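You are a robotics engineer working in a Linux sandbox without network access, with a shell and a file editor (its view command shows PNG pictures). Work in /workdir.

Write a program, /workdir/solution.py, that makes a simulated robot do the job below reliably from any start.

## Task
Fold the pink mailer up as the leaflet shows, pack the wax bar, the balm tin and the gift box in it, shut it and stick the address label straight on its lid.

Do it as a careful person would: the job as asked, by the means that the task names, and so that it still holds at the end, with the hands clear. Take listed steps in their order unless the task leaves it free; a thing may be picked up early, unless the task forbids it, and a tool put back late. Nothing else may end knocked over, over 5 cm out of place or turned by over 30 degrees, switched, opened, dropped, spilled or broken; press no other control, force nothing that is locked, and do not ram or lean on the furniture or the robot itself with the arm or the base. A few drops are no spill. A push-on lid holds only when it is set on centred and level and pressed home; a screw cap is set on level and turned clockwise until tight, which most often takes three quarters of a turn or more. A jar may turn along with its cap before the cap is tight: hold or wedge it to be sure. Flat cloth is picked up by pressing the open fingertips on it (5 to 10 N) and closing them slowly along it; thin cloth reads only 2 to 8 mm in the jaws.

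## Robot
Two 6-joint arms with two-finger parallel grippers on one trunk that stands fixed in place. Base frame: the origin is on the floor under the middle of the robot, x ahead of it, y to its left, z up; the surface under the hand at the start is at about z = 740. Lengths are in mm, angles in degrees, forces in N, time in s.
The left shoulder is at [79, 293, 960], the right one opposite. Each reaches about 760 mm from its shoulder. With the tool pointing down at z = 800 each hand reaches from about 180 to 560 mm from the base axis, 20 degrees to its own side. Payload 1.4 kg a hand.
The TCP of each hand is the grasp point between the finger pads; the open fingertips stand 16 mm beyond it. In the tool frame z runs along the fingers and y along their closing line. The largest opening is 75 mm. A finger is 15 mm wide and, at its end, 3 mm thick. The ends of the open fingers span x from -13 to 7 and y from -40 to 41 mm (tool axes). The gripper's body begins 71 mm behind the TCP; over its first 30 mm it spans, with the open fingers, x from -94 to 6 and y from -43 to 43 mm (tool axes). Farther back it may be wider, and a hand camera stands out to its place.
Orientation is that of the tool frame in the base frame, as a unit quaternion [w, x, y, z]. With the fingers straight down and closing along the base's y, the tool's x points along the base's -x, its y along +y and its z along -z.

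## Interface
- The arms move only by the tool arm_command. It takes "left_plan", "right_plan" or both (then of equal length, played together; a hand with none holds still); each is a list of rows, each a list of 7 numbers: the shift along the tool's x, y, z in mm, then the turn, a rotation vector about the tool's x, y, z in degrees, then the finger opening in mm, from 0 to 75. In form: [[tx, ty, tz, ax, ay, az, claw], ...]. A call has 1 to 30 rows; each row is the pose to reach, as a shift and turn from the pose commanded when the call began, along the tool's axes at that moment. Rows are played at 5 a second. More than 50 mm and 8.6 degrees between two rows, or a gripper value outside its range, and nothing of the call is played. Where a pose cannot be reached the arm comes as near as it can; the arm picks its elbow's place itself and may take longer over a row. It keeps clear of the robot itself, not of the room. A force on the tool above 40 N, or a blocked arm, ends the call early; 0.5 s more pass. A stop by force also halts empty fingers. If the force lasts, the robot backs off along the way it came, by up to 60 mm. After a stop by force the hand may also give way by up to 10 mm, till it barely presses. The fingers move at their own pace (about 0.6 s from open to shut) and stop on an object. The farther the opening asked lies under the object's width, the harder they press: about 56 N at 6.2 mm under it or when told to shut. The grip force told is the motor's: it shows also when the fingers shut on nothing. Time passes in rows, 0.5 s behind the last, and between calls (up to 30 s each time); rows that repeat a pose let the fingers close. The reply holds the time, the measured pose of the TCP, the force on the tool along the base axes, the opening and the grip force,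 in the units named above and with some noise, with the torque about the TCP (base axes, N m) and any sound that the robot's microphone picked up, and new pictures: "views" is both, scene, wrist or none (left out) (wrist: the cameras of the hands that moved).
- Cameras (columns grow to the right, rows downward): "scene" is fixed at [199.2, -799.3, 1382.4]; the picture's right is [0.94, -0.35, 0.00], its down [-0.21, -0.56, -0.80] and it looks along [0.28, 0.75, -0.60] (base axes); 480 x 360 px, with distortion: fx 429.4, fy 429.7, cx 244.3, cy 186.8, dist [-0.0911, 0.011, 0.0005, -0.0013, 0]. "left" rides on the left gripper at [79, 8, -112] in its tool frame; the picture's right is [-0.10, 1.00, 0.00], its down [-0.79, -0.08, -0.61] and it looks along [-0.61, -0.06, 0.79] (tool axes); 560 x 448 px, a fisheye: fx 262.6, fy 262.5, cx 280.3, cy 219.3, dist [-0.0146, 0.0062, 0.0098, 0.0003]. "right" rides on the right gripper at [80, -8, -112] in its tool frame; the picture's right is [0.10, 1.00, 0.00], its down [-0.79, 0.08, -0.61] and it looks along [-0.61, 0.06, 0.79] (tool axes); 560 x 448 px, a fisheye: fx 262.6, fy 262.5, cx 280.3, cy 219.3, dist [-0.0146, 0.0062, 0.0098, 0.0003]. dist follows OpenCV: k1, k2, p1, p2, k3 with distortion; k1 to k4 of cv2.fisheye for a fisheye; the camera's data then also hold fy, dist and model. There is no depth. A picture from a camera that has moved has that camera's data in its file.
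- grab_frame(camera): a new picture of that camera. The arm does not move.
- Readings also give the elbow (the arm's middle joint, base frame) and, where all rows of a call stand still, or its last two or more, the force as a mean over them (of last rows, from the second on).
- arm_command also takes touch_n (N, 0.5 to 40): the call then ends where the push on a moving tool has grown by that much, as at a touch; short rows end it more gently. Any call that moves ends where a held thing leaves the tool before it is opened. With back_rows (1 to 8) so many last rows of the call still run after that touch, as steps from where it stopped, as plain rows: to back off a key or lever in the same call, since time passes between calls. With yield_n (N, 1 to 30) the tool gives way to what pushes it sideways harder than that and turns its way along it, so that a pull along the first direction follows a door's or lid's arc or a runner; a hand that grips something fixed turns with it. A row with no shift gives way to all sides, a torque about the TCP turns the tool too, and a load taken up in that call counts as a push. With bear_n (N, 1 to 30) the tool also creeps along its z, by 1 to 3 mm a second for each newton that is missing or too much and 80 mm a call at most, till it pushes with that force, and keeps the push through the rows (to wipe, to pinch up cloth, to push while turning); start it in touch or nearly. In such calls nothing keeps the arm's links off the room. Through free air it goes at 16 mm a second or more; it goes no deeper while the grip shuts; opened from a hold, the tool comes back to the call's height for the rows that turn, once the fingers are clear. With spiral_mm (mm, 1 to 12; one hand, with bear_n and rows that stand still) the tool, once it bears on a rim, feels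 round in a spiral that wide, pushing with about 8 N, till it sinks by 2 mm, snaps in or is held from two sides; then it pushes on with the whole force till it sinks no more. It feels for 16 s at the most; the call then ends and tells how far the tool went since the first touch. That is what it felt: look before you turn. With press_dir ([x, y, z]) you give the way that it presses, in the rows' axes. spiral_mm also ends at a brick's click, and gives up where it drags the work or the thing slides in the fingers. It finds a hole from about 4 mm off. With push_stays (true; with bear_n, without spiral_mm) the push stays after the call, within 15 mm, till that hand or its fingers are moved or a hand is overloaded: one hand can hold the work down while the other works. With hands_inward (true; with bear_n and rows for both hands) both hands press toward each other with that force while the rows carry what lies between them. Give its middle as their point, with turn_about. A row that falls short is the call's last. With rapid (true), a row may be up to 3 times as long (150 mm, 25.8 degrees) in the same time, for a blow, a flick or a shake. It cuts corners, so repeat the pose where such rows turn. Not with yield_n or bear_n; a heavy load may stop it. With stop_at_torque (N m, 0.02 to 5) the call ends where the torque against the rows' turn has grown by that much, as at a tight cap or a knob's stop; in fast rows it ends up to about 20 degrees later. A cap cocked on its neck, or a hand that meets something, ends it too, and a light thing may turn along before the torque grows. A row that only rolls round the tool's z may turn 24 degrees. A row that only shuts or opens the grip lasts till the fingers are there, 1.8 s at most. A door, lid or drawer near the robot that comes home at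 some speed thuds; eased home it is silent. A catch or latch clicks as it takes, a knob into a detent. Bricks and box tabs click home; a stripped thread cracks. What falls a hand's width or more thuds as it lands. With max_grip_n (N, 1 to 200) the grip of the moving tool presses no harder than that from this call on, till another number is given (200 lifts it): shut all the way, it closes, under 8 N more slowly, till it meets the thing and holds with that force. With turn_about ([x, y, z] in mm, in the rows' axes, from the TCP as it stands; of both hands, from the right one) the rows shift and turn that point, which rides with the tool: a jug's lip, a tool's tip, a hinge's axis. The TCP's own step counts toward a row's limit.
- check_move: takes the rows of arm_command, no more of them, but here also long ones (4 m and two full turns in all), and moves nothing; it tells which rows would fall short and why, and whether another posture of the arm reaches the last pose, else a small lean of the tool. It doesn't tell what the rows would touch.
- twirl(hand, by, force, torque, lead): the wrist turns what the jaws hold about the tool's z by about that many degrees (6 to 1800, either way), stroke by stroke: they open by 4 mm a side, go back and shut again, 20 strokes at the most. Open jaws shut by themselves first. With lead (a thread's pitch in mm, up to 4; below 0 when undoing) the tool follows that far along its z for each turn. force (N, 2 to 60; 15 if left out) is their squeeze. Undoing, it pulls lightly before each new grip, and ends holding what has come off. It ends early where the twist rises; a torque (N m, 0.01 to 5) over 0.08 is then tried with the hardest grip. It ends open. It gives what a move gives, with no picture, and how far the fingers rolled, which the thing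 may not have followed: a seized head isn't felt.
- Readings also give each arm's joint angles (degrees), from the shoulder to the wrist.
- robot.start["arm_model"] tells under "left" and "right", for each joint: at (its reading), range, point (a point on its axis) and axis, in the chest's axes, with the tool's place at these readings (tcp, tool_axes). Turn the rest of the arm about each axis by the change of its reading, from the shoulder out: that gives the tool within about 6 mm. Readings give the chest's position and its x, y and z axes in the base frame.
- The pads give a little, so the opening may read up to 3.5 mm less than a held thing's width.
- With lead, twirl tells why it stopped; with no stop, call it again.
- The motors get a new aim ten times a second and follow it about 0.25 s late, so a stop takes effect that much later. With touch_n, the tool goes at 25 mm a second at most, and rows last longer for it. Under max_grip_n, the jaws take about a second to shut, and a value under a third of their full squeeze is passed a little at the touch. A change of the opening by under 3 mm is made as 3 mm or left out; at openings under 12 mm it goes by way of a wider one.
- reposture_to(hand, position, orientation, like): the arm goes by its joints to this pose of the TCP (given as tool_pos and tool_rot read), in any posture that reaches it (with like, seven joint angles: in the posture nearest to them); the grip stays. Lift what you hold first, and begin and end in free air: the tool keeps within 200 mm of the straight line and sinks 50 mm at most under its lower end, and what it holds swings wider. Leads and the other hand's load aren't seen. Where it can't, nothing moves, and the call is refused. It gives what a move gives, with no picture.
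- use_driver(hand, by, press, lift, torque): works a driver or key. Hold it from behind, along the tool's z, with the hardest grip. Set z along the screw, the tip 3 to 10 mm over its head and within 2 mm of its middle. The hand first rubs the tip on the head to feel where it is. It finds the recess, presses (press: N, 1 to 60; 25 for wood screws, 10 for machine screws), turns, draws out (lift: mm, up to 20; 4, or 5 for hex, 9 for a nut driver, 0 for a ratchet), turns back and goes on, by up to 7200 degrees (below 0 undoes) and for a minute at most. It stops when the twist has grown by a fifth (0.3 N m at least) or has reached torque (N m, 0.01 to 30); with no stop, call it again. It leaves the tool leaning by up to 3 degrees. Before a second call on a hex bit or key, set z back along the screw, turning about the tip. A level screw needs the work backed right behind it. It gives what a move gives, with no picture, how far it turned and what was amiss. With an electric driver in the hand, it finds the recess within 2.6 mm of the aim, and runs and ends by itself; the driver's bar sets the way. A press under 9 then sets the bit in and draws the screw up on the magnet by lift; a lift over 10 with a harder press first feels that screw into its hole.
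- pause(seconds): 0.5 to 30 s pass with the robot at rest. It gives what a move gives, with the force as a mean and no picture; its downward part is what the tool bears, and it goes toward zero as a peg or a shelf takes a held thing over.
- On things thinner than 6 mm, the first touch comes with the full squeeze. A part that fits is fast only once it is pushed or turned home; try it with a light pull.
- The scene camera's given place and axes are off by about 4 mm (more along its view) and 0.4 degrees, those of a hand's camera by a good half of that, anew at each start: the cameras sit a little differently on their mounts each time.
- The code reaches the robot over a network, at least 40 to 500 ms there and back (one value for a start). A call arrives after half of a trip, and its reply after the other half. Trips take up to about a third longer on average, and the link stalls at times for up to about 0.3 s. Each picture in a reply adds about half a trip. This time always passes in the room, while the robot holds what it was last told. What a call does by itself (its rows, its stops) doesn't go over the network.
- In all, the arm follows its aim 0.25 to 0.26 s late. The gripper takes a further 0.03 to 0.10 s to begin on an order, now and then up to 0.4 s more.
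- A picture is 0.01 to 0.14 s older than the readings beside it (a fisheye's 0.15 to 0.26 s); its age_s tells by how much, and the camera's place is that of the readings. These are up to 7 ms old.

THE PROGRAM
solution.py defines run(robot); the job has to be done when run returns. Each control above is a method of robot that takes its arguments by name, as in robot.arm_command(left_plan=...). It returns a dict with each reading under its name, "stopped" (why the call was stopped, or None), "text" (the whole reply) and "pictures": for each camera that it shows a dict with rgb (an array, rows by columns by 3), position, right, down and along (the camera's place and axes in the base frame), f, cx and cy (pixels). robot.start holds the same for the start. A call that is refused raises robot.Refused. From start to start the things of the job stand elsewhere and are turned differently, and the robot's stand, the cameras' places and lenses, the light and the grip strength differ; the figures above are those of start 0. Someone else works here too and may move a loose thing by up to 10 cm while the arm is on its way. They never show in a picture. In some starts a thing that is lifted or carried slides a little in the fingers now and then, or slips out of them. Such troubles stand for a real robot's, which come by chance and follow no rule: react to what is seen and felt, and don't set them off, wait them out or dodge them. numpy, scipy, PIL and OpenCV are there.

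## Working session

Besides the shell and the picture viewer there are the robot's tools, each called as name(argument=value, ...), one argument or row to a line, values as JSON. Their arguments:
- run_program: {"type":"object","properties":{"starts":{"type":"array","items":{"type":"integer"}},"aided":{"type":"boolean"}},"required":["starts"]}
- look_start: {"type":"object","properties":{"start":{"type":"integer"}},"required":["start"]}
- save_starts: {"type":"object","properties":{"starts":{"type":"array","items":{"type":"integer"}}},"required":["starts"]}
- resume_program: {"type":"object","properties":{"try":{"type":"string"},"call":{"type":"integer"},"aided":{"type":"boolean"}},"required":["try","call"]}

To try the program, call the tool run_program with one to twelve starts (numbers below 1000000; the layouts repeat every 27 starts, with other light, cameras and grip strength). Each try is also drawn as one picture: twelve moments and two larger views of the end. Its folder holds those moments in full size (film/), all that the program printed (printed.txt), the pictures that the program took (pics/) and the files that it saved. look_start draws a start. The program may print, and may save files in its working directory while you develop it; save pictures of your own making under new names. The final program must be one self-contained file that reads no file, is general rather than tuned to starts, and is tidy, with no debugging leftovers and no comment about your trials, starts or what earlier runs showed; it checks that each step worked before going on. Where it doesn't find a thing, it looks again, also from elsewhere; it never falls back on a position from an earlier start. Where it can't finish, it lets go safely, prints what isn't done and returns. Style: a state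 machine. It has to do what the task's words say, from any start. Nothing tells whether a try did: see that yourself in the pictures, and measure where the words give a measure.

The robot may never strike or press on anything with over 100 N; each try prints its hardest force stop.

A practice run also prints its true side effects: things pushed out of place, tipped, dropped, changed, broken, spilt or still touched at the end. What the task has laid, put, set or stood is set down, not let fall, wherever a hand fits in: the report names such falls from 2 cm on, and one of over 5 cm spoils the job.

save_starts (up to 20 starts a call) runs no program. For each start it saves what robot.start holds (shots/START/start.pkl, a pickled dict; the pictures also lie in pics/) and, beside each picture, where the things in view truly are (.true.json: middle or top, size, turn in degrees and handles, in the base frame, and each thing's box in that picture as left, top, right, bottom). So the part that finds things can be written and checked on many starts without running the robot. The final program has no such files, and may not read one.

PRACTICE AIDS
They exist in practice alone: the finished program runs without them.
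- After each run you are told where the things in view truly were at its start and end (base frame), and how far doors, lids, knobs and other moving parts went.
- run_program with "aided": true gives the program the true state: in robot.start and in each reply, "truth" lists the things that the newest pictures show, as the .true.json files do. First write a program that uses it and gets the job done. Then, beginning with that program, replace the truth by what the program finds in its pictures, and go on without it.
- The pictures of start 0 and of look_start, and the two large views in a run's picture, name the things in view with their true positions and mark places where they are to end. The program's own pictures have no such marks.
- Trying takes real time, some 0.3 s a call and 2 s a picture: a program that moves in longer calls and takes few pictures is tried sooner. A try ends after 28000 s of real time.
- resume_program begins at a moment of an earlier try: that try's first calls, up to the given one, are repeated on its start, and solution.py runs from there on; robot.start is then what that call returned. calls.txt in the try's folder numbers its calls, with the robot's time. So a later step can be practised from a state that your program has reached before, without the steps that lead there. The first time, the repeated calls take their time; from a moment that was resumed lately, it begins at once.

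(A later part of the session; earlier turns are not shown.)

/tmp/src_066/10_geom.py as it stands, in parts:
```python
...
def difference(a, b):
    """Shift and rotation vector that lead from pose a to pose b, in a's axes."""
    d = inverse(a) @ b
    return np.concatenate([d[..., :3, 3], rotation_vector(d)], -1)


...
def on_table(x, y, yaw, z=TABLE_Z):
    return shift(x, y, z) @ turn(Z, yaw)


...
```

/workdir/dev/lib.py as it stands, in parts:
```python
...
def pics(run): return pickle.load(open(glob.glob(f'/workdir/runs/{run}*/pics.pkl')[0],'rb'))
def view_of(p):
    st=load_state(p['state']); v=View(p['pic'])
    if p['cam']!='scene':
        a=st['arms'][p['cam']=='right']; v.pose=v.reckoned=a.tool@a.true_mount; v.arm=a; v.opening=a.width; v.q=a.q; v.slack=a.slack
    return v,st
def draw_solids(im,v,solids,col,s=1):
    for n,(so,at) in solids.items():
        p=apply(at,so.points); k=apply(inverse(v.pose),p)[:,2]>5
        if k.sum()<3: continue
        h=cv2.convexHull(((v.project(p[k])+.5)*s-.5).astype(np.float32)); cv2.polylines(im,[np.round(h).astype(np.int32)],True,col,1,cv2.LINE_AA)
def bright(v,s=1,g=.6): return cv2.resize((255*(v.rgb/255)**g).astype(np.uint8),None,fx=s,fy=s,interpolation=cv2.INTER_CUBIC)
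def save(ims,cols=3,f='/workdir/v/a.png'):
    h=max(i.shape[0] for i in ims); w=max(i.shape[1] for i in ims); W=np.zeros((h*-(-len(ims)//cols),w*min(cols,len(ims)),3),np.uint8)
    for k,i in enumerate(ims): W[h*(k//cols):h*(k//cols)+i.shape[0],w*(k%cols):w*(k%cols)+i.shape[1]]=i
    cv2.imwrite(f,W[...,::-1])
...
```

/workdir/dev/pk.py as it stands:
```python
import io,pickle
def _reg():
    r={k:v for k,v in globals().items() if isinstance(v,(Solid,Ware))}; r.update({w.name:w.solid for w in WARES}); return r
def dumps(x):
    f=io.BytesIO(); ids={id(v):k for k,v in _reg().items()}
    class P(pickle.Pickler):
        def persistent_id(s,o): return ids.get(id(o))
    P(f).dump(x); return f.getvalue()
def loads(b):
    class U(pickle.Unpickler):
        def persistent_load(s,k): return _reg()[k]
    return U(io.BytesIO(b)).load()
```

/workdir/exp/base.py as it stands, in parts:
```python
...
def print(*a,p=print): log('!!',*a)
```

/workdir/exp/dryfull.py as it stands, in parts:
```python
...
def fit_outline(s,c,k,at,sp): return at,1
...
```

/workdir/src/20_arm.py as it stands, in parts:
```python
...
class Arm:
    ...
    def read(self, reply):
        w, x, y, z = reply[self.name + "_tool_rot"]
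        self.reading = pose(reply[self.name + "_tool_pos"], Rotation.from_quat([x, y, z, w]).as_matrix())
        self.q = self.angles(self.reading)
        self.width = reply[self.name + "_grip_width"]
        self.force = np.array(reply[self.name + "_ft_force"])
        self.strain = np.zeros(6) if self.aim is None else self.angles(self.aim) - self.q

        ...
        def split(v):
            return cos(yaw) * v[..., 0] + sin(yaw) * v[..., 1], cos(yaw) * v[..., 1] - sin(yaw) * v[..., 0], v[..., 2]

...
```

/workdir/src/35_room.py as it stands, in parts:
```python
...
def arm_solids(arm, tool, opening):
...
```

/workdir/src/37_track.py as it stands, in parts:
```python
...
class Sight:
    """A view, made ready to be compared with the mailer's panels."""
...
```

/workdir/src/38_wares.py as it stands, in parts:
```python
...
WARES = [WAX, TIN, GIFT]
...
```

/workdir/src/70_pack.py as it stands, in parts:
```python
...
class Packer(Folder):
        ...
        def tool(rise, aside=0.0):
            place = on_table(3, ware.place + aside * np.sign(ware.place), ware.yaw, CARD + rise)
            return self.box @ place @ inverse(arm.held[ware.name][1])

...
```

View /workdir/v/a.png

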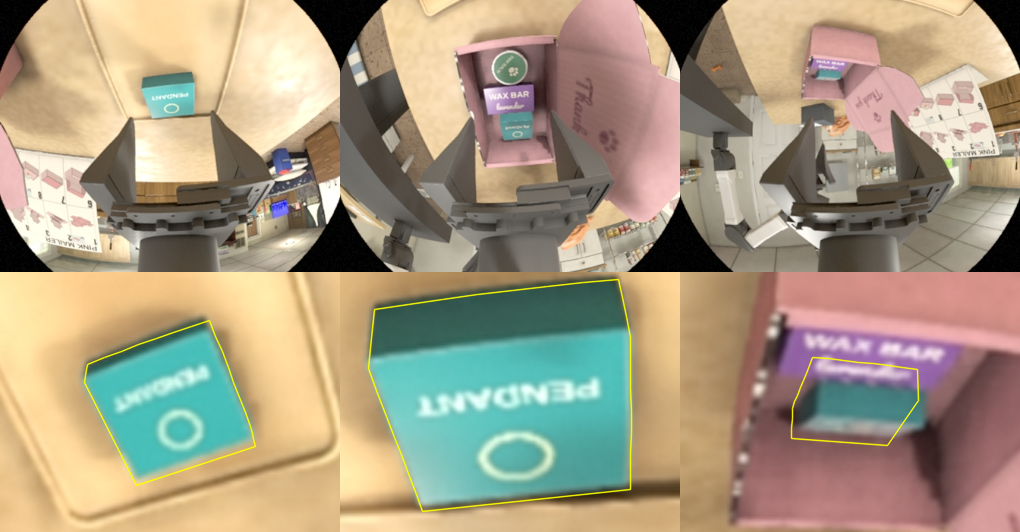

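```bash
cd /workdir && grep -n "HEEL" /tmp/src_066/*.py | head -1; cat > dev/t32.py <<'E'
exec(open('/workdir/dev/lib.py').read())
ims=[]
for a in sys.argv[1:]:
    run,i=a.split(':'); P=pics(run); i=int(i); v,st=view_of(P[i]); arm=v.arm; (name,(so,held)),=arm.held.items(); w=[w for w in WARES if w.name==name][0]
    solids=[at for n,at in arm_solids(arm,arm.tool,arm.width).items() if n not in ("camera","wrist","wrist motor",name)]
    S=Sight(v,solids); s=2; im=bright(v,s,.8)
    at,share=fit_outline([S],w.colour,w.coloured,arm.tool@held,(5,1,2,0,4,0)); print(name,difference(arm.tool@held,at),share,arm.errors[15:],arm.width)
    t=P[i]['truth'][name]; tr=st['gauge']@on_table(*t['centre'][:2],t['yaw'],t['centre'][2]-9); print(t['size'])
    draw_solids(im,v,{'w':(so,at)},(255,255,0),s); draw_solids(im,v,{'w':(so,tr)},(255,0,0),s)
    ims.append(im[130:560,330:830])
save(ims,3)
E
python3 dev/t32.py 076:14 077:13
```

```text
/tmp/src_066/60_fold.py:5:HEEL = np.array([6.0, 0.0, 15.2])       # and that on its straight side
wax bar [-0.1  0.1  1.7 -0.   1.3  0. ] 0.5833333333333334 [ 0.8 -2.  -1.  -0.1  0.   0.2] 44.5
[75.0, 45.0, 18.0]
gift box [ 1.7 -0.1 -0.1  0.   2.3 -0. ] 0.5303030303030303 [ 0.8 -2.  -1.  -0.1  0.   0.2] 50.9
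[52.0, 52.0, 18.0]
```

View /workdir/v/a.png

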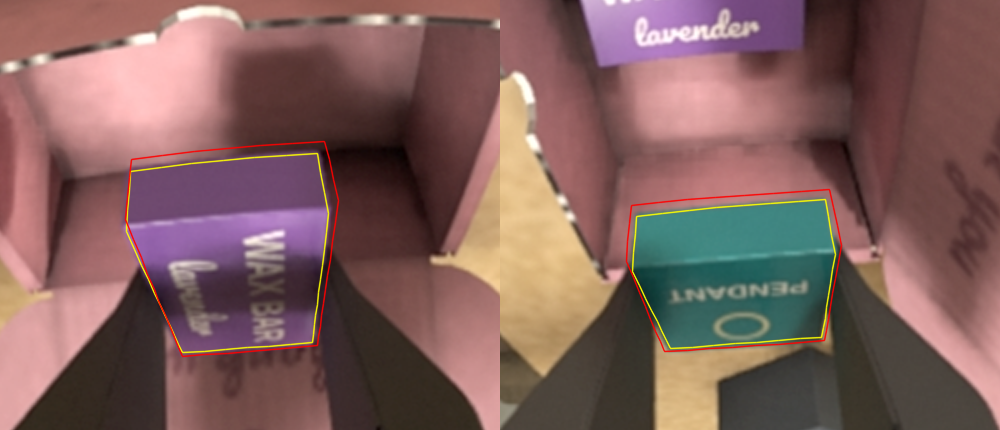

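```bash
cd /workdir && grep -n "^TOE" src/60_fold.py && cat src/38_wares.py && cat src/70_pack.py
```

```text
4:TOE = np.array([-6.0, 0.0, 15.2])       # the fingertip's corner on its slanted side


# ---------------------------------------------------------------- the wares and the label
# A ware's frame lies under its middle. That of the label lies at its middle,
# with x running from its free end into the feeder.

TRAY_Z, FEEDER_Z = TABLE_Z + 4, TABLE_Z + 75
LABEL_HALF = np.array([45.0, 30.0, 0.0])
LABEL_CORNERS = LABEL_HALF * [(1, 1, 0), (1, -1, 0), (-1, -1, 0), (-1, 1, 0)]
LABEL = block((-45, 45), (-30, 30), (-4, 1))
FEEDER = block((-21, 97), (-60, 60), (-75, -1))
STAND = Solid([(x, y, z) for x, z in ((0, 0), (110, 260), (180, 0)) for y in (-300, 300)], 100.0)
TRAY = block((-140, 140), (-65, 65), (0, 9))
CONTENTS = block((-40, 44), (-80, 80), (CARD, 22))


class Ware:
    """A thing to pack. The fingers close along its y; place and yaw are given in the mailer's frame."""

    def __init__(self, name, hues, size, symmetry, pitch, short, place, yaw):
        self.name, self.hues, self.size, self.symmetry = name, hues, np.array(size, float), symmetry
        self.pitch, self.short, self.place, self.yaw = pitch, short, place, yaw
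        self.solid = block(*np.outer(size[:2], (-0.5, 0.5)), (0, size[2]))
        self.round = symmetry < 90
        disc = np.array([(22.5 * cos(a), 22.5 * sin(a), size[2]) for a in range(0, 360, 15)])
        self.coloured = disc if self.round else self.solid.corners

    def colour(self, view):
        """How much each pixel looks like this ware, with its lettering filled in."""
        hue, saturation, value = np.moveaxis(cv2.cvtColor(cv2.GaussianBlur(view.rgb, (0, 0), 0.7), cv2.COLOR_RGB2HSV), -1, 0)
        low, high = self.hues
        return filled(ramp(np.minimum(hue - low, high - hue), -4, 4) * ramp(saturation * value / (value + 20), 0.12, 0.3), 15)


WAX = Ware("wax bar", (245, 310), (75, 45, 18), 180, 25, 2, 0, 0)
TIN = Ware("balm tin", (100, 160), (52, 52, 19), 10, 10, 2, 49.5, -90)
GIFT = Ware("gift box", (156, 210), (52, 52, 18), 90, 23, 9, -49.5, -90)
WARES = [WAX, TIN, GIFT]


def filled(image, size):
    return cv2.morphologyEx(image.astype(np.float32), cv2.MORPH_CLOSE, cv2.getStructuringElement(cv2.MORPH_ELLIPSE, (size, size)))


def paper(view):
    """How much each pixel looks like white paper, with the print filled in."""
    low, high = view.rgb.min(-1), view.rgb.max(-1)
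    return filled(ramp(low, 90, 170) * ramp(low / (high + 1), 0.66, 0.86), 7)


def find_ware(sights, ware):
    """Rough pose of a ware, and how well it matches."""
    def top(size):
        return [ware.coloured * size]

    return find_flat([(sight.view, ware.colour(sight.view) * (sight.free > 1e3)) for sight in sights],
                     [(top(1.6), -0.3), (top(1.25), 0), (top(1), 1)], TRAY_Z + ware.size[2], range(0, ware.symmetry, 10))


def find_feeder(sights):
    """Rough pose of the white label on the dark feeder, and how well it matches."""
    def votes(view):
        dark = (view.light < 125) & (view.rgb[..., 2] > 0.85 * view.rgb[..., 0])
        return np.where(paper(view) > 0.5, 1, -1.0 * dark)

    top = FEEDER.corners[ConvexHull(FEEDER.corners[:, :2]).vertices]
    return find_flat([(sight.view, votes(sight.view) * (sight.free > 1e3)) for sight in sights],
                     [([top], -0.5), ([LABEL_CORNERS], 1)], FEEDER_Z, range(-90, 91, 5))


def find_stand(sights, box):
    """The foot of the leaflet's stand, where the tan table behind the blank gives way to paper, and how clear it is."""
    xs, ys = np.arange(220, 480, 2.0), np.arange(-220, 221, 8.0)
    frames = [on_table(*box[:2, 3], yaw) for yaw in range(-30, 31, 2)]
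    points = np.vstack([apply(frame, np.array([(x, y, 0) for y in ys for x in xs])) for frame in frames])
    rises = []
    for sight in sights:
        view, pixels = sight.view, sight.view.project(points)
        red, _, blue = np.moveaxis(np.log(view.rgb + 10), -1, 0)
        hidden = ((sight.depths(stacked(box, {}), unit(apply(inverse(view.pose), points))).min(0) < 1e4)
                  | (sample(sight.free, pixels, 0) < 1e3) | (sample(view.light, pixels, 0) < 50))
        white = cv2.blur(np.where(hidden, -1e3, sample(2 * blue - red, pixels, 0)).reshape(-1, len(xs)), (5, 1))
        white[white < 0] = np.nan
        rises.append(np.tanh(np.maximum(white[:, 7:] - white[:, :-7], -0.1) / 0.6).reshape(len(frames), len(ys), -1))
    scores = np.nansum(rises, (0, 2)) / (np.isfinite(rises).sum((0, 2)) + 10)
    i, j = np.unravel_index(scores.argmax(), scores.shape)
    return frames[i] @ shift(xs[j + 3]), scores[i, j]


def fit_outline(sights, colour, corners, at, spread):
    """Fit the outline of a convex thing to where its colour ends; spread tells how far its pose may be off.

    Gives the pose, and the share of the outline that was found.
    """
    fields, six = [colour(sight.view) for sight in sights], np.zeros(6)

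    def outline(sight, field, reach):
        view, now = sight.view, at @ nudge(six)
        ahead = apply(inverse(pointing(view.pose[:3, 3], now[:3, 3] - view.pose[:3, 3])) @ now, corners)
        hull = corners[ConvexHull(ahead[:, :2] / ahead[:, 2:], qhull_options="QJ").vertices]
        rows = [(a + (b - a) * part, unit(b - a)) for a, b in zip(hull, np.roll(hull, 1, 0))
                for part in np.linspace(0, 1, 3 + int(np.linalg.norm(b - a) / 4))[1:-1]]
        local, along = np.moveaxis(rows, 1, 0)
        points = apply(now, local)
        pixels, normals = edge_normals(view, points, along @ now[:3, :3].T, unit(points - apply(now, corners.mean(0))))
        offset, clarity = strongest(fall(sample(field, across(pixels, normals, reach))))
        free = np.linalg.norm(points - view.pose[:3, 3], axis=1) < sample(sight.free, pixels, 0)
        return view, local, pixels + normals * offset[:, None], normals * (free & (clarity > 0.35))[:, None]

    def misses(six):
        return np.hstack([((view.project(apply(at @ nudge(six), local)) - pixels) * normals).sum(1)
                          for view, local, pixels, normals in found])

    for reach in (24, 12, 6, 3):
        found = [outline(sight, field, reach) for sight, field in zip(sights, fields)]
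        six = settle(lambda six: misses(six) / 2, six, 0, np.add(spread, 0.01), 0.4 + reach / 8)[0]
    seen = np.hstack([normals.any(1) for *_, normals in found])
    return at @ nudge(six), np.mean(seen & (np.abs(misses(six)) < 2.5))


# ---------------------------------------------------------------- packing

class Packer(Folder):

    def lean_lid(self, arm, peak=-55):
        """Bend the upright lid back, out of the wrist's way."""
        def stop(angle, effort):
            attitude = hand_pose((0, 0, 0), -arm.side * 25, 55)
            point, _, onward = self.on_panel("lid", angle, 85, arm.side * 45)
            return Stop(pose(point + (CARD + 4) * onward, self.box[:3, :3]) @ attitude, 0, -effort * onward, {"lid": angle})

        self.reach(arm, stop(18, 0).tool, 0)
        self.move(arm, stop(2, 0), *[stop(angle, 3) for angle in steps(0, peak, 12)], stride=10)
        self.note('bent')
        self.call("pause", seconds=3)
        self.move(arm, *[stop(angle, 0) for angle in steps(peak, 0, 15)], stride=12)
        self.angles["lid"] = -springs_back_to(-peak)
        self.note('leaning')

    def pick(self, arm, ware):
        hold = hand_pose((-ware.short, 0, 4 + 7 * sin(ware.pitch)), 0, ware.pitch)

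        def way(spare, angle):
            tool = self.wares[ware] @ turn(Z, angle) @ hold
            return [Stop(shift(z=rise) @ tool, ware.size[1] + spare) for rise in (90, 35, 0)]

        self.things.pop("tray", None)
        del self.things[ware.name]
        yaw = heading(self.wares[ware])
        angles = sorted(range(0, 360, ware.symmetry), key=lambda angle: abs(wrap(yaw + angle + arm.side * 20)))
        spare, angle = self.roomiest(arm, way, (21, 10), angles)
        above, hover, grasp = way(spare, angle)
        self.reach(arm, above.tool, above.opening)
        self.move(arm, hover)
        if not self.locate([self.sight(arm)], ware):
            raise Trouble(f"the {ware.name} has gone")
        angle += ware.symmetry * round(wrap(yaw - heading(self.wares[ware])) / ware.symmetry)
        if np.abs(difference(grasp.tool, way(spare, angle)[2].tool)).max() > 20:
            raise Trouble(f"the {ware.name} has been moved")
        self.move(arm, *way(spare, angle)[1:], stride=8)
        self.grip(arm, 0, max_grip_n=20)
        self.note('gripped')
        if abs(arm.width - ware.size[1] + 1) > 4:
            raise Trouble(f"the fingers missed the {ware.name}")
        arm.held = {ware.name: (self.things.pop(ware.name)[0], inverse(hold))}
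        self.move(arm, shift(z=90) @ arm.goal, stride=12)

    def check_load(self, arm, ware):
        """Make sure that the ware is still between the fingers, and see how far it has slid."""
        if arm.width < ware.size[1] - 10:
            raise Slipped(f"the {ware.name} has slipped out")
        held = arm.held[ware.name][1]
        at, share = fit_outline([self.sight(arm)], ware.colour, ware.coloured, arm.tool @ held, (5, 1, 2, 0, 4, 0))
        self.located(ware, at, difference(arm.tool @ held, at), share)
        if share > 0.3:
            arm.held[ware.name] = ware.solid, held @ pose(difference(arm.tool @ held, at)[:3] * (1, 0, 1))

    def put(self, arm, ware):
        def tool(rise, aside=0.0):
            place = on_table(3, ware.place + aside * np.sign(ware.place), ware.yaw, CARD + rise)
            return self.box @ place @ inverse(arm.held[ware.name][1])

        self.reach(arm, tool(90, 4))
        self.track()
        self.check_load(arm, ware)
        self.move(arm, tool(80, 4), tool(30, 4), stride=12)
        self.note('over')
        self.move(arm, tool(4, 4), stride=5)
        self.move(arm, tool(3), Stop(tool(0), push=-2 * Z), stride=3)
        self.note('down')
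        self.wares[ware] = arm.tool @ arm.held.pop(ware.name)[1]
        self.grip(arm, ware.size[1] + 4)
        self.move(arm, shift(z=20) @ arm.goal, shift(z=85) @ arm.goal, stride=8)

    def count_contents(self, arm):
        """Look into the mailer, and note which wares lie in it clear of the lid's flaps."""
        self.reach(arm, self.reachable(arm, self.hand((0, arm.side * 22, 115), -arm.side * 90, -3)), 75)
        sights, self.packed = [self.sight(arm)], set()
        for ware in WARES:
            if self.locate(sights, ware):
                x, y, _ = apply(inverse(self.box) @ self.wares[ware], ware.coloured).T
                if x.min() > -46 and x.max() < 60 and np.abs(y).max() < 84:
                    self.packed.add(ware)
                    del self.things[ware.name]
```

```bash
cd /workdir && cat src/80_close.py && cat src/85_label.py
```

```text
# ---------------------------------------------------------------- shutting the lid

WINGS = ["left wing", "right wing"]


class Closer(Packer):

    def riding(self, name, upright, reference, **angles):
        """Carry a hand's pose along with a panel, from the reference folds to others."""
        before = panel_poses(pose(), {"back": 90, **reference})[name]
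        return panel_poses(self.box, {**self.angles, **angles})[name] @ inverse(before) @ upright

    def crease_tuck(self, arm, peak=85):
        """Take the tuck flap between the fingers, turn it forward, and draw the lid upright by it."""
        def stop(slant, angle, askew=0.0, opening=None, **others):
            upright = hand_pose((HALF_DEPTH, arm.side * 35, 205), -arm.side * 90, slant)
            upright = turn(-Y, askew, (HALF_DEPTH, 0, 222)) @ upright
            return Stop(self.riding("tuck", upright, {}, tuck=angle, **others), opening, angles={"tuck": angle})

        def way(slant):
            first = stop(slant, 0, 42, 46)
            return [Stop(first.tool @ shift(z=-45), 46), first, stop(slant, 0, 42, 24), stop(slant, 20, 24, 14),
                    stop(slant, 42, 4, 5), *[stop(slant, angle, 0, 0) for angle in steps(42, peak, 15)]]

        slant, = self.roomiest(arm, way, (30, 40, 20, 50))
        stops = way(slant)
        self.reach(arm, stops[0].tool, 46)
        self.move(arm, *stops[1:3], stride=10)
        self.note('astride')
        self.move(arm, *stops[3:], stride=4, twist=4, max_grip_n=45)
        self.call("pause", seconds=3)
        self.note('turned')
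        self.move(arm, Stop(stop(slant, 55, 0, 0, lid=5).tool, push=self.along(-1, 0, 0)), stride=5)
        self.angles.update(lid=0, tuck=springs_back_to(peak))
        self.let_go(arm, 40, 55)
        self.note('tuck')

    def turn_wings(self):
        """Take both wings by their faces, and turn them in."""
        def stop(arm, wing, askew, opening):
            name = arm.name + " wing"
            upright = hand_pose((HALF_DEPTH - 38, arm.side * LID_HALF_WIDTH, 138), 0, 56)
            upright = turn(arm.side * Z, askew, (HALF_DEPTH - 50, arm.side * LID_HALF_WIDTH, 0)) @ upright
            return Stop(self.riding(name, upright, {name: 90}, **{name: wing}), opening, angles={name: wing})

        def both(*rows, **options):
            self.together({arm: [stop(arm, *row) for row in rows] for arm in self.arms}, **options)

        for arm in self.arms:
            self.reach(arm, stop(arm, 0, 40, 44).tool @ shift(z=-40), 44)
        both((0, 40, 44), (0, 40, 20), stride=10)
        self.note('astride')
        both((18, 22, 12), (36, 6, 5), *[(wing, 0, 0) for wing in (50, 65, 80, 93)], stride=4, twist=4, max_grip_n=25)
        self.call("pause", seconds=3)
        self.note('turned')
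        both((75, 0, 0), (58, 0, 0), stride=6, twist=4)
        self.angles.update(dict.fromkeys(WINGS, 55))
        self.together({arm: [Stop(arm.goal, 24)] * 3 + [arm.goal @ shift(z=-45)] for arm in self.arms})

    def squeeze_wings(self, peaks):
        """Push each wing over with one finger and squeeze it toward the lid, which the other finger backs."""
        def stop(arm, pitch, wing, spare, force=0.0, radius=36):
            ahead = radius * sin(wing) - CARD / 2 * cos(wing)
            opening, aside = ahead + CARD / 2 + spare, LID_HALF_WIDTH + radius * cos(wing) + CARD / 2 * sin(wing)
            upright = hand_pose((HALF_DEPTH - ahead + opening / 2, arm.side * aside, 130), -arm.side * 90, pitch, 0, TOE)
            return Stop(self.riding("lid", upright, {}), opening, self.along(0, -arm.side * force, 0),
                        {arm.name + " wing": wing, "lid": self.angles["lid"], "tuck": self.angles.get("tuck", 0)})

        def way(arm, pitch):
            wing = min(self.angles[arm.name + " wing"], 80)
            first = stop(arm, pitch, wing, 12)
            return [Stop(first.tool @ shift(z=-40), first.opening, angles=first.angles), first,
                    *[stop(arm, pitch, *row) for row in ((wing / 2 + 45, 12, 3), (90, 10, 3), (110, 6, 3), (128, 2, 3))],
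                    stop(arm, pitch, peaks[arm], 0, 3)]

        pitches = {arm: self.roomiest(arm, lambda pitch: way(arm, pitch), (60, 52, 68, 45))[0] for arm in self.arms}
        ways = {arm: way(arm, pitches[arm]) for arm in self.arms}
        for arm, (beside, *_) in ways.items():
            self.reach(arm, beside.tool, beside.opening)
        self.together({arm: stops[1:] for arm, stops in ways.items()}, stride=4, max_grip_n=45)
        self.call("pause", seconds=5)
        self.note('squeezed')
        self.together({arm: [*[stop(arm, pitches[arm], wing, 10) for wing in (130, 110, 90)], ways[arm][0].tool]
                       for arm in self.arms}, stride=6)
        self.angles.update(dict.fromkeys(WINGS, 88))

    def lid_force(self, point, lid, lid_effort, tuck_effort):
        """The force at a point on the tuck flap that bends the creases of both lid and tuck."""
        levers = [np.cross(self.along(0, -1, 0), point - self.on_panel("lid", lid, radius, 0)[0]) for radius in (0, LID_DEPTH)]
        return np.linalg.pinv(levers) @ [lid_effort, tuck_effort] * CREASE_TORQUE * 2 * LID_HALF_WIDTH

    def bear_on_wall(self, arm):
        """Hold the mailer down with both fingertips on top of a side wall."""
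        tool = self.hand((-10, arm.side * 90.5, WALL + CARD), -arm.side * 90, 55, 0, HEEL)
        self.reach(arm, pose(self.along(0, arm.side * 15, 30)) @ tool, 60)
        self.move(arm, shift(z=8) @ tool, Stop(tool, angles={arm.name + " top": 90, arm.name + " wing": 90}), stride=6)
        self.press(arm, self.along(0, -arm.side, -16))
        arm.holding = "floor"

    def on_ridge(self, arm, lid, tuck, lean, lid_effort, tuck_effort, astride=False, radius=43):
        """The stop of a hand with one fingertip on the tuck flap and the other on the lid, or else wide open."""
        axes = self.box[:3, :3] @ (turn(-Y, lean) @ hand_pose((0, 0, 0), -arm.side * 90, 38))[:3, :3]
        front = self.on_panel("tuck", tuck, radius, arm.side * 10, lid=lid)[0]
        back, _, inward = self.on_panel("lid", lid, 0, 0)
        opening = min((back - front) @ inward / (arm.side * axes[:, 1] @ inward), 74) if astride else 74
        return Stop(pose(front, axes) @ pose(arm.side * opening / 2 * Y - HEEL), opening,
                    self.lid_force(front, lid, lid_effort, tuck_effort), {"lid": lid, "tuck": tuck})

    def lower_lid(self, arm):
        """Bring the lid forward by its tuck flap, until the wings are well between the side walls."""
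        lid, tuck = self.angles["lid"], self.angles["tuck"]
        first = self.on_ridge(arm, lid, tuck, 0, 0, 0, radius=22)
        self.reach(arm, shift(z=45) @ first.tool, first.opening)
        self.move(arm, first, stride=8)
        self.note('touch')
        self.move(arm, *[self.on_ridge(arm, angle, tuck + 4, 0, 0.9, 0.3, radius=22) for angle in steps(lid, 52, 8)], stride=4)
        self.call("pause", seconds=4)
        self.note('lowered')
        self.move(arm, *[self.on_ridge(arm, angle, tuck, 0, 0, 0, radius=22) for angle in (40, 28, 15)], stride=6)
        self.angles["lid"] = 30

    def tuck_in(self, arm):
        """Push the tuck flap under the lid, and lower it behind the front wall."""
        lid, tuck = self.angles["lid"], self.angles["tuck"]
        first = self.on_ridge(arm, lid, tuck, 5, 0, 0)
        self.reach(arm, shift(z=25) @ first.tool, first.opening)
        self.move(arm, first, stride=8)
        self.note('touch')
        self.steer({arm: [self.on_ridge(arm, np.interp(angle, (tuck, 120), (lid, 48)), angle, angle / 6, 0.6,
                                        np.interp(angle, (tuck, 90, 120), (0.3, 1.0, 1.2)))
                          for angle in steps(tuck, 120, 10)]
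                    + [self.on_ridge(arm, angle, 121, 20, 1, 1.0, True) for angle in (50, 54, 58, 62, 66, 66)]},
                   max_grip_n=20)
        self.angles.update(lid=66, tuck=104)
        self.move(arm, self.on_ridge(arm, 67, 98, 20, 0, 0, True), stride=3)
        self.note('eased')
        self.move(arm, Stop(shift(z=25) @ arm.goal, 74), shift(z=60) @ arm.goal, stride=6)

    def press_lid(self, arm):
        attitude = hand_pose((0, 0, 0), -arm.side * 60, 30, 0, HEEL)
        stops = [self.pushing("lid", angle, 88, arm.side * 20, attitude, 0, 0, effort)
                 for angle, effort in ((self.angles["lid"] - 8, 0), (76, 1), (83, 1.5), (90, 2))]
        self.reach(arm, shift(z=20) @ stops[0].tool, 0)
        self.move(arm, *stops, stride=4)
        self.press(arm, -8 * Z)
        self.call("pause", seconds=4)
        self.angles.update(lid=90, tuck=89)
        self.unpin(arm, rise=60)


# ---------------------------------------------------------------- the label

LABEL_PLACE = shift(4, -22, 65.5)       # in the mailer's frame


class Labeller(Closer):

    def laying(self, held, angle, rise=0.0, back=0.0, opening=None):
        """The stop of a hand that holds the label slanting over its place, the far end down."""
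        label = shift(-back, 0, rise) @ turn(Y, angle, LABEL_HALF * X) @ turn(Y, max(30 - angle, 0), -30 * X)
        return Stop(self.box @ LABEL_PLACE @ label @ inverse(held), opening, angles={"lid": 90, "front": 90, "tuck": 90})

    def take_label(self, arm):
        """Pinch the end that overhangs the feeder, and peel the label off."""
        def grasp(roll, askew):
            return turn(Z, askew) @ turn(X, roll) @ hand_pose((0, 0, 0), 0, 90)

        def peeling(askew, roll):
            return [Stop(self.label @ shift(x, 0, z) @ turn(Y, 45) @ grasp(roll, askew), opening) for x, z, opening in
                    ((-75, 25, 30), (-50, 0, 30), (-26, 0, 30), (-26, 10, 30), (-26, 10, 0), (-10, 55, 0), (-10, 95, 0))]

        def way(askew, roll):
            held = inverse(shift(-30) @ grasp(roll, askew))
            return peeling(askew, roll) + [self.laying(held, 36, 30), self.laying(held, 6, 8, 35, 10)]

        del self.things["label"]
        askew, roll = self.roomiest(arm, way, (0, -15, 15, -30, 30, -45, 45), (-90, 90))
        self.reach(arm, peeling(askew, roll)[0].tool, 30)
        if not self.locate_label(self.sight(arm), self.label):
            raise Trouble("the label has been moved")
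        del self.things["label"]
        stops = peeling(askew, roll)
        self.move(arm, *stops[1:4], stride=5)
        self.note('under')
        self.grip(arm, 0, max_grip_n=25)
        self.note('gripped')
        self.move(arm, *stops[5:], stride=3)
        self.label_in_hand = inverse(shift(-30) @ grasp(roll, askew))

    def on_label(self, arm, x, y, z, force=0.0):
        return Stop(self.box @ LABEL_PLACE @ hand_pose((x, y, z), -arm.side * 90, 35, 0, HEEL), None, -force * Z, {"lid": 90})

    def lay_label(self, arm):
        """Lay the label down, and hold it with the other hand while the finger slips out from under it."""
        helper = self.other(arm)
        self.reach(helper, self.hand((20, helper.side * 90, 130), -helper.side * 80, 50), 75)
        self.reach(arm, self.laying(self.label_in_hand, 36, 30).tool)
        self.track()
        expected = arm.tool @ self.label_in_hand @ turn(Y, 6, -15 * X)
        at, share = fit_outline([self.sight(helper)], paper, LABEL_CORNERS, expected, (8, 8, 1, 1, 3, 8))
        self.located(None, at, difference(expected, at), share)
        if share < 0.3:
            raise Slipped("the label is not in the hand")
        x, y, *_, yaw = difference(expected, at)
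        held = self.label_in_hand @ on_table(x, y, yaw, 0)
        self.move(arm, *[self.laying(held, angle) for angle in (36, 30, 22, 14, 6)], stride=3)
        self.note('laid')
        self.reach(helper, self.on_label(helper, 25, 0, 30).tool, 0)
        self.move(helper, *[self.on_label(helper, 25, 0, 0, force) for force in (0, 3, 6, 9)], stride=5)
        self.label_in_hand = None
        self.move(arm, self.laying(held, 6, 3, 0, 10))
        self.move(arm, self.laying(held, 6, 8, 35), self.laying(held, 30, 20, 55), stride=4)
        self.note('out')

    def smooth_label(self, arm):
        if arm.opening > 0:
            self.reach(arm, self.on_label(arm, 25, 0, 30).tool, 0)
        for y, x in itertools.product((0, 18, -18), (28, -2, -32)):
            self.move(arm, Stop(arm.goal), shift(z=12) @ arm.goal, self.on_label(arm, x, y, 12),
                      *[self.on_label(arm, x, y, 0, force) for force in (0, 3, 6, 9, 9)], stride=6)
        self.unpin(arm, rise=60)

    def label_on_lid(self):
        """The label's offset from its place on the lid, or None where it is not seen there."""
        place = self.box @ LABEL_PLACE
        at, share = fit_outline([*map(self.sight, self.arms)], paper, LABEL_CORNERS, place, (15, 15, 1, 0, 0, 15))
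        self.located(None, at, difference(place, at), share)
        return difference(place, at) if share > 0.3 else None
```

```bash
cd /workdir && cat src/90_states.py
```

```text
# ---------------------------------------------------------------- the states

class Machine(Labeller):
    """Each state does one step of the job, checks it, and gives the next state.

    A state that raises Trouble is entered again after the hands have made room and looked anew.
    """

    TRIES = 4

    def work(self):
        state, failures = self.finding_the_mailer, Counter()
        while state:
            try:
                self.attempt = failures[state]
                state = state()
                self.reached(state)
            except (Trouble, self.robot.Refused) as trouble:
                if state != self.making_room:
                    self.interrupted = state
                if isinstance(trouble, Slipped):
                    self.left.held, self.label_in_hand = {}, None
                print(f"Trouble while {self.interrupted.__name__.replace('_', ' ')}: {trouble}.")
                failures[self.interrupted] += 1
                state = self.making_room if failures[self.interrupted] < self.TRIES else self.giving_up

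    def back_off(self, arm):
        """Ease off, open the fingers and draw a hand out of the mailer."""
        arm.holding = None
        if apply(arm.tool, TIP)[2] < TABLE_Z + 165 or arm.width < 70:
            self.let_go(arm, np.clip(arm.width + 12, 36, 75))
            self.move(arm, self.reachable(arm, shift(z=40) @ arm.goal))

    def making_room(self):
        idle = [arm for arm in self.arms if not (arm.holding and arm.width > 0.8) and not arm.held
                and not (arm is self.right and self.label_in_hand is not None)]
        for arm in idle:
            self.back_off(arm)
        if self.interrupted != self.finding_the_mailer:
            self.inspect(*idle, unsure=self.touched)
        return self.interrupted

    def giving_up(self):
        print(f"Not done: {self.interrupted.__name__.replace('_', ' ')}, and the steps after it.")
        for arm in self.arms:
            with suppress(Trouble, self.robot.Refused):
                for _, held in arm.held.values():
                    self.move(arm, shift(z=TRAY_Z - (arm.tool @ held)[2, 3]) @ arm.goal, stride=6)
            with suppress(Trouble, self.robot.Refused):
                if arm is self.left or self.label_in_hand is None:
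                    self.back_off(arm)
        return None

    def expect(self, name, least, most=180):
        if not least <= self.angles.get(name, 0) <= most:
            raise Trouble(f"the {name} stands at {self.angles.get(name, 0):.0f} degrees")

    def lacks(self, name, least):
        return self.angles.get(name, 0) < least

    def best_place(self, works=(), room=None, yaws=(0,), nearest=0):
        """The handiest place at which the mailer, a room round it and the hands at their stops keep clear of things.

        Also tells whether the present place will do as well.
        """
        solids = {**mailer_solids(self.box, self.angles), **({"room": (room, self.box)} if room else {})}

        def leeway(change, least):
            if change is not changes[0]:
                least = 2 * gap({name: (solid, change @ at) for name, (solid, at) in solids.items()},
                                self.things, least / 2 + 1)[0] - 2
            for arm, stop in works:
                if least > -20:
                    hand = arm_solids(arm, change @ stop.tool, stop.opening)
                    least = gap(hand, self.things, gap(hand, PLATFORM, least + 5)[0] - 5)[0]
            return least

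        places = np.array([self.box] + [on_table(x, y, yaw) for x in range(350, 471, 10) if x >= nearest
                                        for y in range(-170, 120, 8) for yaw in yaws])
        changes = list(places @ inverse(self.box))
        ease = np.min([[18] * len(places)] + [arm.margin(changes @ stop.tool) + 4 for arm, stop in works], 0) * 1.0
        x, y = places[:, :2, 3].T
        costs = 2 * np.abs(x - 420) + np.abs(y + 10) + 6 * np.abs([heading(place) for place in places])
        best = None
        for i in np.argsort((costs - 30 * ease)[1:]) + 1:
            if best is None or costs[i] - 30 * ease[i] < costs[best] - 30 * ease[best]:
                ease[i] = leeway(changes[i], ease[i])
                best = min(i, best or i, key=lambda k: costs[k] - 30 * ease[k])
        present = leeway(changes[0], ease[0])
        log('   place', np.r_[places[best, :2, 3], heading(places[best]), present, ease[best]].round())
        return places[best], present > min(ease[best], 10) - 4 and x[0] >= nearest - 5

    def place_for(self, arm, flap, **limits):
        rows = [flap.landing, flap.lifting[1], *flap.rows[:4]]
        return self.best_place([(arm, self.under(flap, *row)) for row in rows], **limits)

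    def centre_mailer(self, room):
        target, _ = self.best_place(room=room)
        if np.abs(difference(self.box, target) * (1, 1, 0, 0, 0, 4)).max() > 12:
            self.carry(target)

    def make_way(self, arm, flap):
        """Bring the blank to where a hand can raise a flap, and pin it with the other hand."""
        other = self.other(arm)
        if arm.holding:
            self.let_go(arm)
            self.inspect(*self.arms)
        target, will_do = self.place_for(arm, flap, yaws=(0, arm.side * 8, arm.side * 16))
        if not will_do:
            if other.holding:
                self.let_go(other)
            self.slide(self.right, target)
            self.inspect(*self.arms)
        self.keep_pinned(other)

    def keep_pinned(self, arm):
        if not arm.holding:
            self.pin(arm)
            self.inspect(self.other(arm))

    def ensure(self, arm, name, least, fold, *how):
        """Make a fold unless it is there, and check it."""
        if self.lacks(name, least):
            fold(arm, *how)
            self.inspect(arm, unsure=[name])
        self.expect(name, least)

    def finding_the_mailer(self):
        self.find_mailer()
        self.calibrate()
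        self.table_edge = self.box[0, 3] - 142
        stand, clarity = find_stand([self.sight(arm) for arm in self.arms], self.box)
        log('stand', stand[:2, 3], heading(stand), clarity)
        if clarity > 0.25:
            self.things["leaflet"] = STAND, stand
        return self.finding_the_other_things

    def finding_the_other_things(self):
        self.find_wares(WARES)
        x, y = self.wares[GIFT][:2, 3] - self.wares[TIN][:2, 3]
        self.things["tray"] = TRAY, on_table(*self.wares[WAX][:2, 3], atan2(y, x))
        self.find_label()
        return self.placing_the_blank

    def placing_the_blank(self):
        """The finger needs some table in front of the blank, so this comes no nearer than it was laid."""
        self.inspect(*self.arms)
        for _ in range(3):
            target, will_do = self.place_for(self.right, front_wall(self.right), nearest=min(self.table_edge + 140, 470))
            if will_do and abs(heading(self.box)) < 12:
                return self.raising_the_front_wall
            self.drag(target)
            self.inspect(*self.arms)
        raise Trouble("the blank does not come along")

    def raising_the_front_wall(self):
        if self.attempt and self.left.holding and self.lacks("front", 5):
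            self.table_edge += 15
            self.let_go(self.left)
            return self.placing_the_blank
        self.keep_pinned(self.left)
        self.ensure(self.right, "front", 60, self.raise_front)
        return self.folding_the_right_ears

    def fold_ears(self, arm):
        self.make_way(arm, back_ear(arm))
        self.ensure(arm, arm.name + " front ear", 58, self.sweep, arm.name + " front ear", -85)
        self.ensure(arm, arm.name + " back ear", 58, self.fold_flat_ear)

    def folding_the_right_ears(self):
        self.fold_ears(self.right)
        return self.folding_the_left_ears

    def folding_the_left_ears(self):
        self.fold_ears(self.left)
        return self.raising_the_left_side

    def fold_side(self, arm):
        if self.lacks(arm.name + " outer", 22):
            self.make_way(arm, side_wall(arm))
        self.ensure(arm, arm.name + " outer", 22, self.raise_side)

    def raising_the_left_side(self):
        self.fold_side(self.left)
        return self.raising_the_right_side

    def raising_the_right_side(self):
        self.fold_side(self.right)
        self.let_go(self.left)
        self.inspect(self.left)
        return self.raising_the_back_wall

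    def raising_the_back_wall(self):
        """The hands take turns at the back ears; each turns the wall as far as its wrist goes."""
        arm = self.left if self.right.holding else self.right
        other = self.other(arm)
        if not arm.holding:
            self.take_ear(arm, "back")
        if other.holding:
            self.centre_mailer(block((-70, 70), (-245, 245), (50, 110)))
            self.let_go(other)
            self.inspect(other)
        angle = self.heave(arm, "back", 88, 7)
        self.inspect(other, unsure=["back"])
        self.expect("back", angle - 15)
        if angle < 20:
            raise Trouble("the back wall does not come up")
        return self.standing_the_walls_upright if arm is self.left and angle > 78 else self.raising_the_back_wall

    def standing_the_walls_upright(self):
        """The side walls fit only while the front and back walls lean out a little."""
        if not self.left.holding:
            return self.raising_the_back_wall
        if not 83 < self.angles["front"] < 89:
            self.take_ear(self.right, "front")
            self.heave(self.right, "front", *((89, 3) if self.lacks("front", 86) else (85, 0)))
            self.let_go(self.right)
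            self.inspect(self.right, unsure=["front"])
            self.expect("front", 81, 89.5)
        self.hold_ears(self.right)
        self.let_go(self.left)
        self.inspect(self.left, unsure=["front", "back", "left outer"])
        return self.leaning_the_lid_back

    def leaning_the_lid_back(self):
        self.lean_lid(self.left)
        self.inspect(self.left, unsure=["lid"])
        self.expect("lid", -45, -12)
        return self.rolling_the_left_wall

    def rolling_the_left_wall(self):
        self.clicks = 0
        self.roll_side(self.left)
        self.square_wall(self.left)
        if not self.press_tabs(self.left, 14):
            self.move(self.right, Stop(shift(z=3) @ self.right.tool, push=3 * Z))
            if not self.press_tabs(self.left, 20, 26):
                raise Trouble("the tabs do not click home")
        self.keep_wall(self.left)
        self.note('kept')
        self.let_go(self.right)
        self.inspect(self.right, unsure=["right outer"])
        return self.rolling_the_right_wall

    def rolling_the_right_wall(self):
        self.clicks = 0
        self.roll_side(self.right)
        self.square_wall(self.right)
        if not self.press_tabs(self.right, 14):
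            self.grip(self.left, 16)
            if not self.press_tabs(self.right, 20, 26):
                raise Trouble("the tabs do not click home")
        self.keep_wall(self.right)
        self.centre_mailer(block((-70, 100), (-200, 200), (50, 110)))
        self.let_go(self.right, rise=100)
        self.let_go(self.left, rise=70)
        self.lock("front", "back")
        return self.packing

    def packing(self):
        if self.left.held:
            ware = next(ware for ware in WARES if ware.name in self.left.held)
        else:
            ware = next(ware for ware in WARES if ware not in self.packed)
            self.find_wares([ware], self.wares[ware][:2, 3])
            self.pick(self.left, ware)
        self.inspect(self.right)
        self.put(self.left, ware)
        self.count_contents(self.left)
        if ware not in self.packed:
            raise Trouble(f"the {ware.name} does not lie in its place")
        return self.packing if len(self.packed) < len(WARES) else self.folding_the_wings

    def folding_the_wings(self):
        """Creased far enough, the wings spring back to stand square, and then fit between the side walls."""
        if self.left.holding:
            self.let_go(self.left)
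        self.inspect(*self.arms)
        if any(self.lacks(wing, 38) for wing in WINGS):
            self.turn_wings()
            self.inspect(*self.arms, unsure=["lid", *WINGS])
        for wing in WINGS:
            self.expect(wing, 38)
        peaks = dict.fromkeys(self.arms, 150 + 3 * self.attempt)
        for _ in range(3):
            self.squeeze_wings(peaks)
            self.inspect(*self.arms, unsure=["lid", *WINGS])
            if not any(self.lacks(wing, 86) for wing in WINGS):
                return self.creasing_the_tuck_flap
            peaks = {arm: min(peak + 1.4 * (90 - self.angles[arm.name + " wing"]), 170) for arm, peak in peaks.items()}
        raise Trouble("the wings do not stay square")

    def steady_mailer(self):
        if not self.left.holding:
            self.bear_on_wall(self.left)
            self.inspect(self.right)

    def creasing_the_tuck_flap(self):
        self.steady_mailer()
        if self.lacks("tuck", 33):
            self.crease_tuck(self.right)
            self.inspect(self.right, unsure=["lid", "tuck"])
        self.expect("tuck", 33)
        return self.lowering_the_lid

    def lowering_the_lid(self):
        self.steady_mailer()
        self.lower_lid(self.right)
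        self.inspect(self.right, unsure=["lid", "tuck"])
        self.expect("lid", 24)
        return self.tucking_the_flap_in

    def tucking_the_flap_in(self):
        self.steady_mailer()
        self.tuck_in(self.right)
        self.inspect(self.right, unsure=["lid", "tuck"])
        self.expect("tuck", 85)
        return self.pressing_the_lid_shut

    def pressing_the_lid_shut(self):
        self.press_lid(self.right)
        if self.left.holding:
            self.unpin(self.left)
        self.inspect(*self.arms, unsure=["lid"])
        self.expect("lid", 86)
        return self.taking_the_label

    def taking_the_label(self):
        self.find_label()
        self.take_label(self.right)
        return self.sticking_the_label_on

    def sticking_the_label_on(self):
        if self.label_in_hand is None:
            return self.taking_the_label if self.label_on_lid() is None else self.smoothing_the_label
        self.lay_label(self.right)
        return self.smoothing_the_label

    def smoothing_the_label(self):
        self.smooth_label(self.left)
        self.inspect(self.right, self.left)
        offset = self.label_on_lid()
        if offset is None:
            raise Trouble("the label is not on the lid")
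        if abs(offset[5]) > 8:
            print(f"Not done: the label sticks {abs(offset[5]):.0f} degrees askew.")
        return None
```

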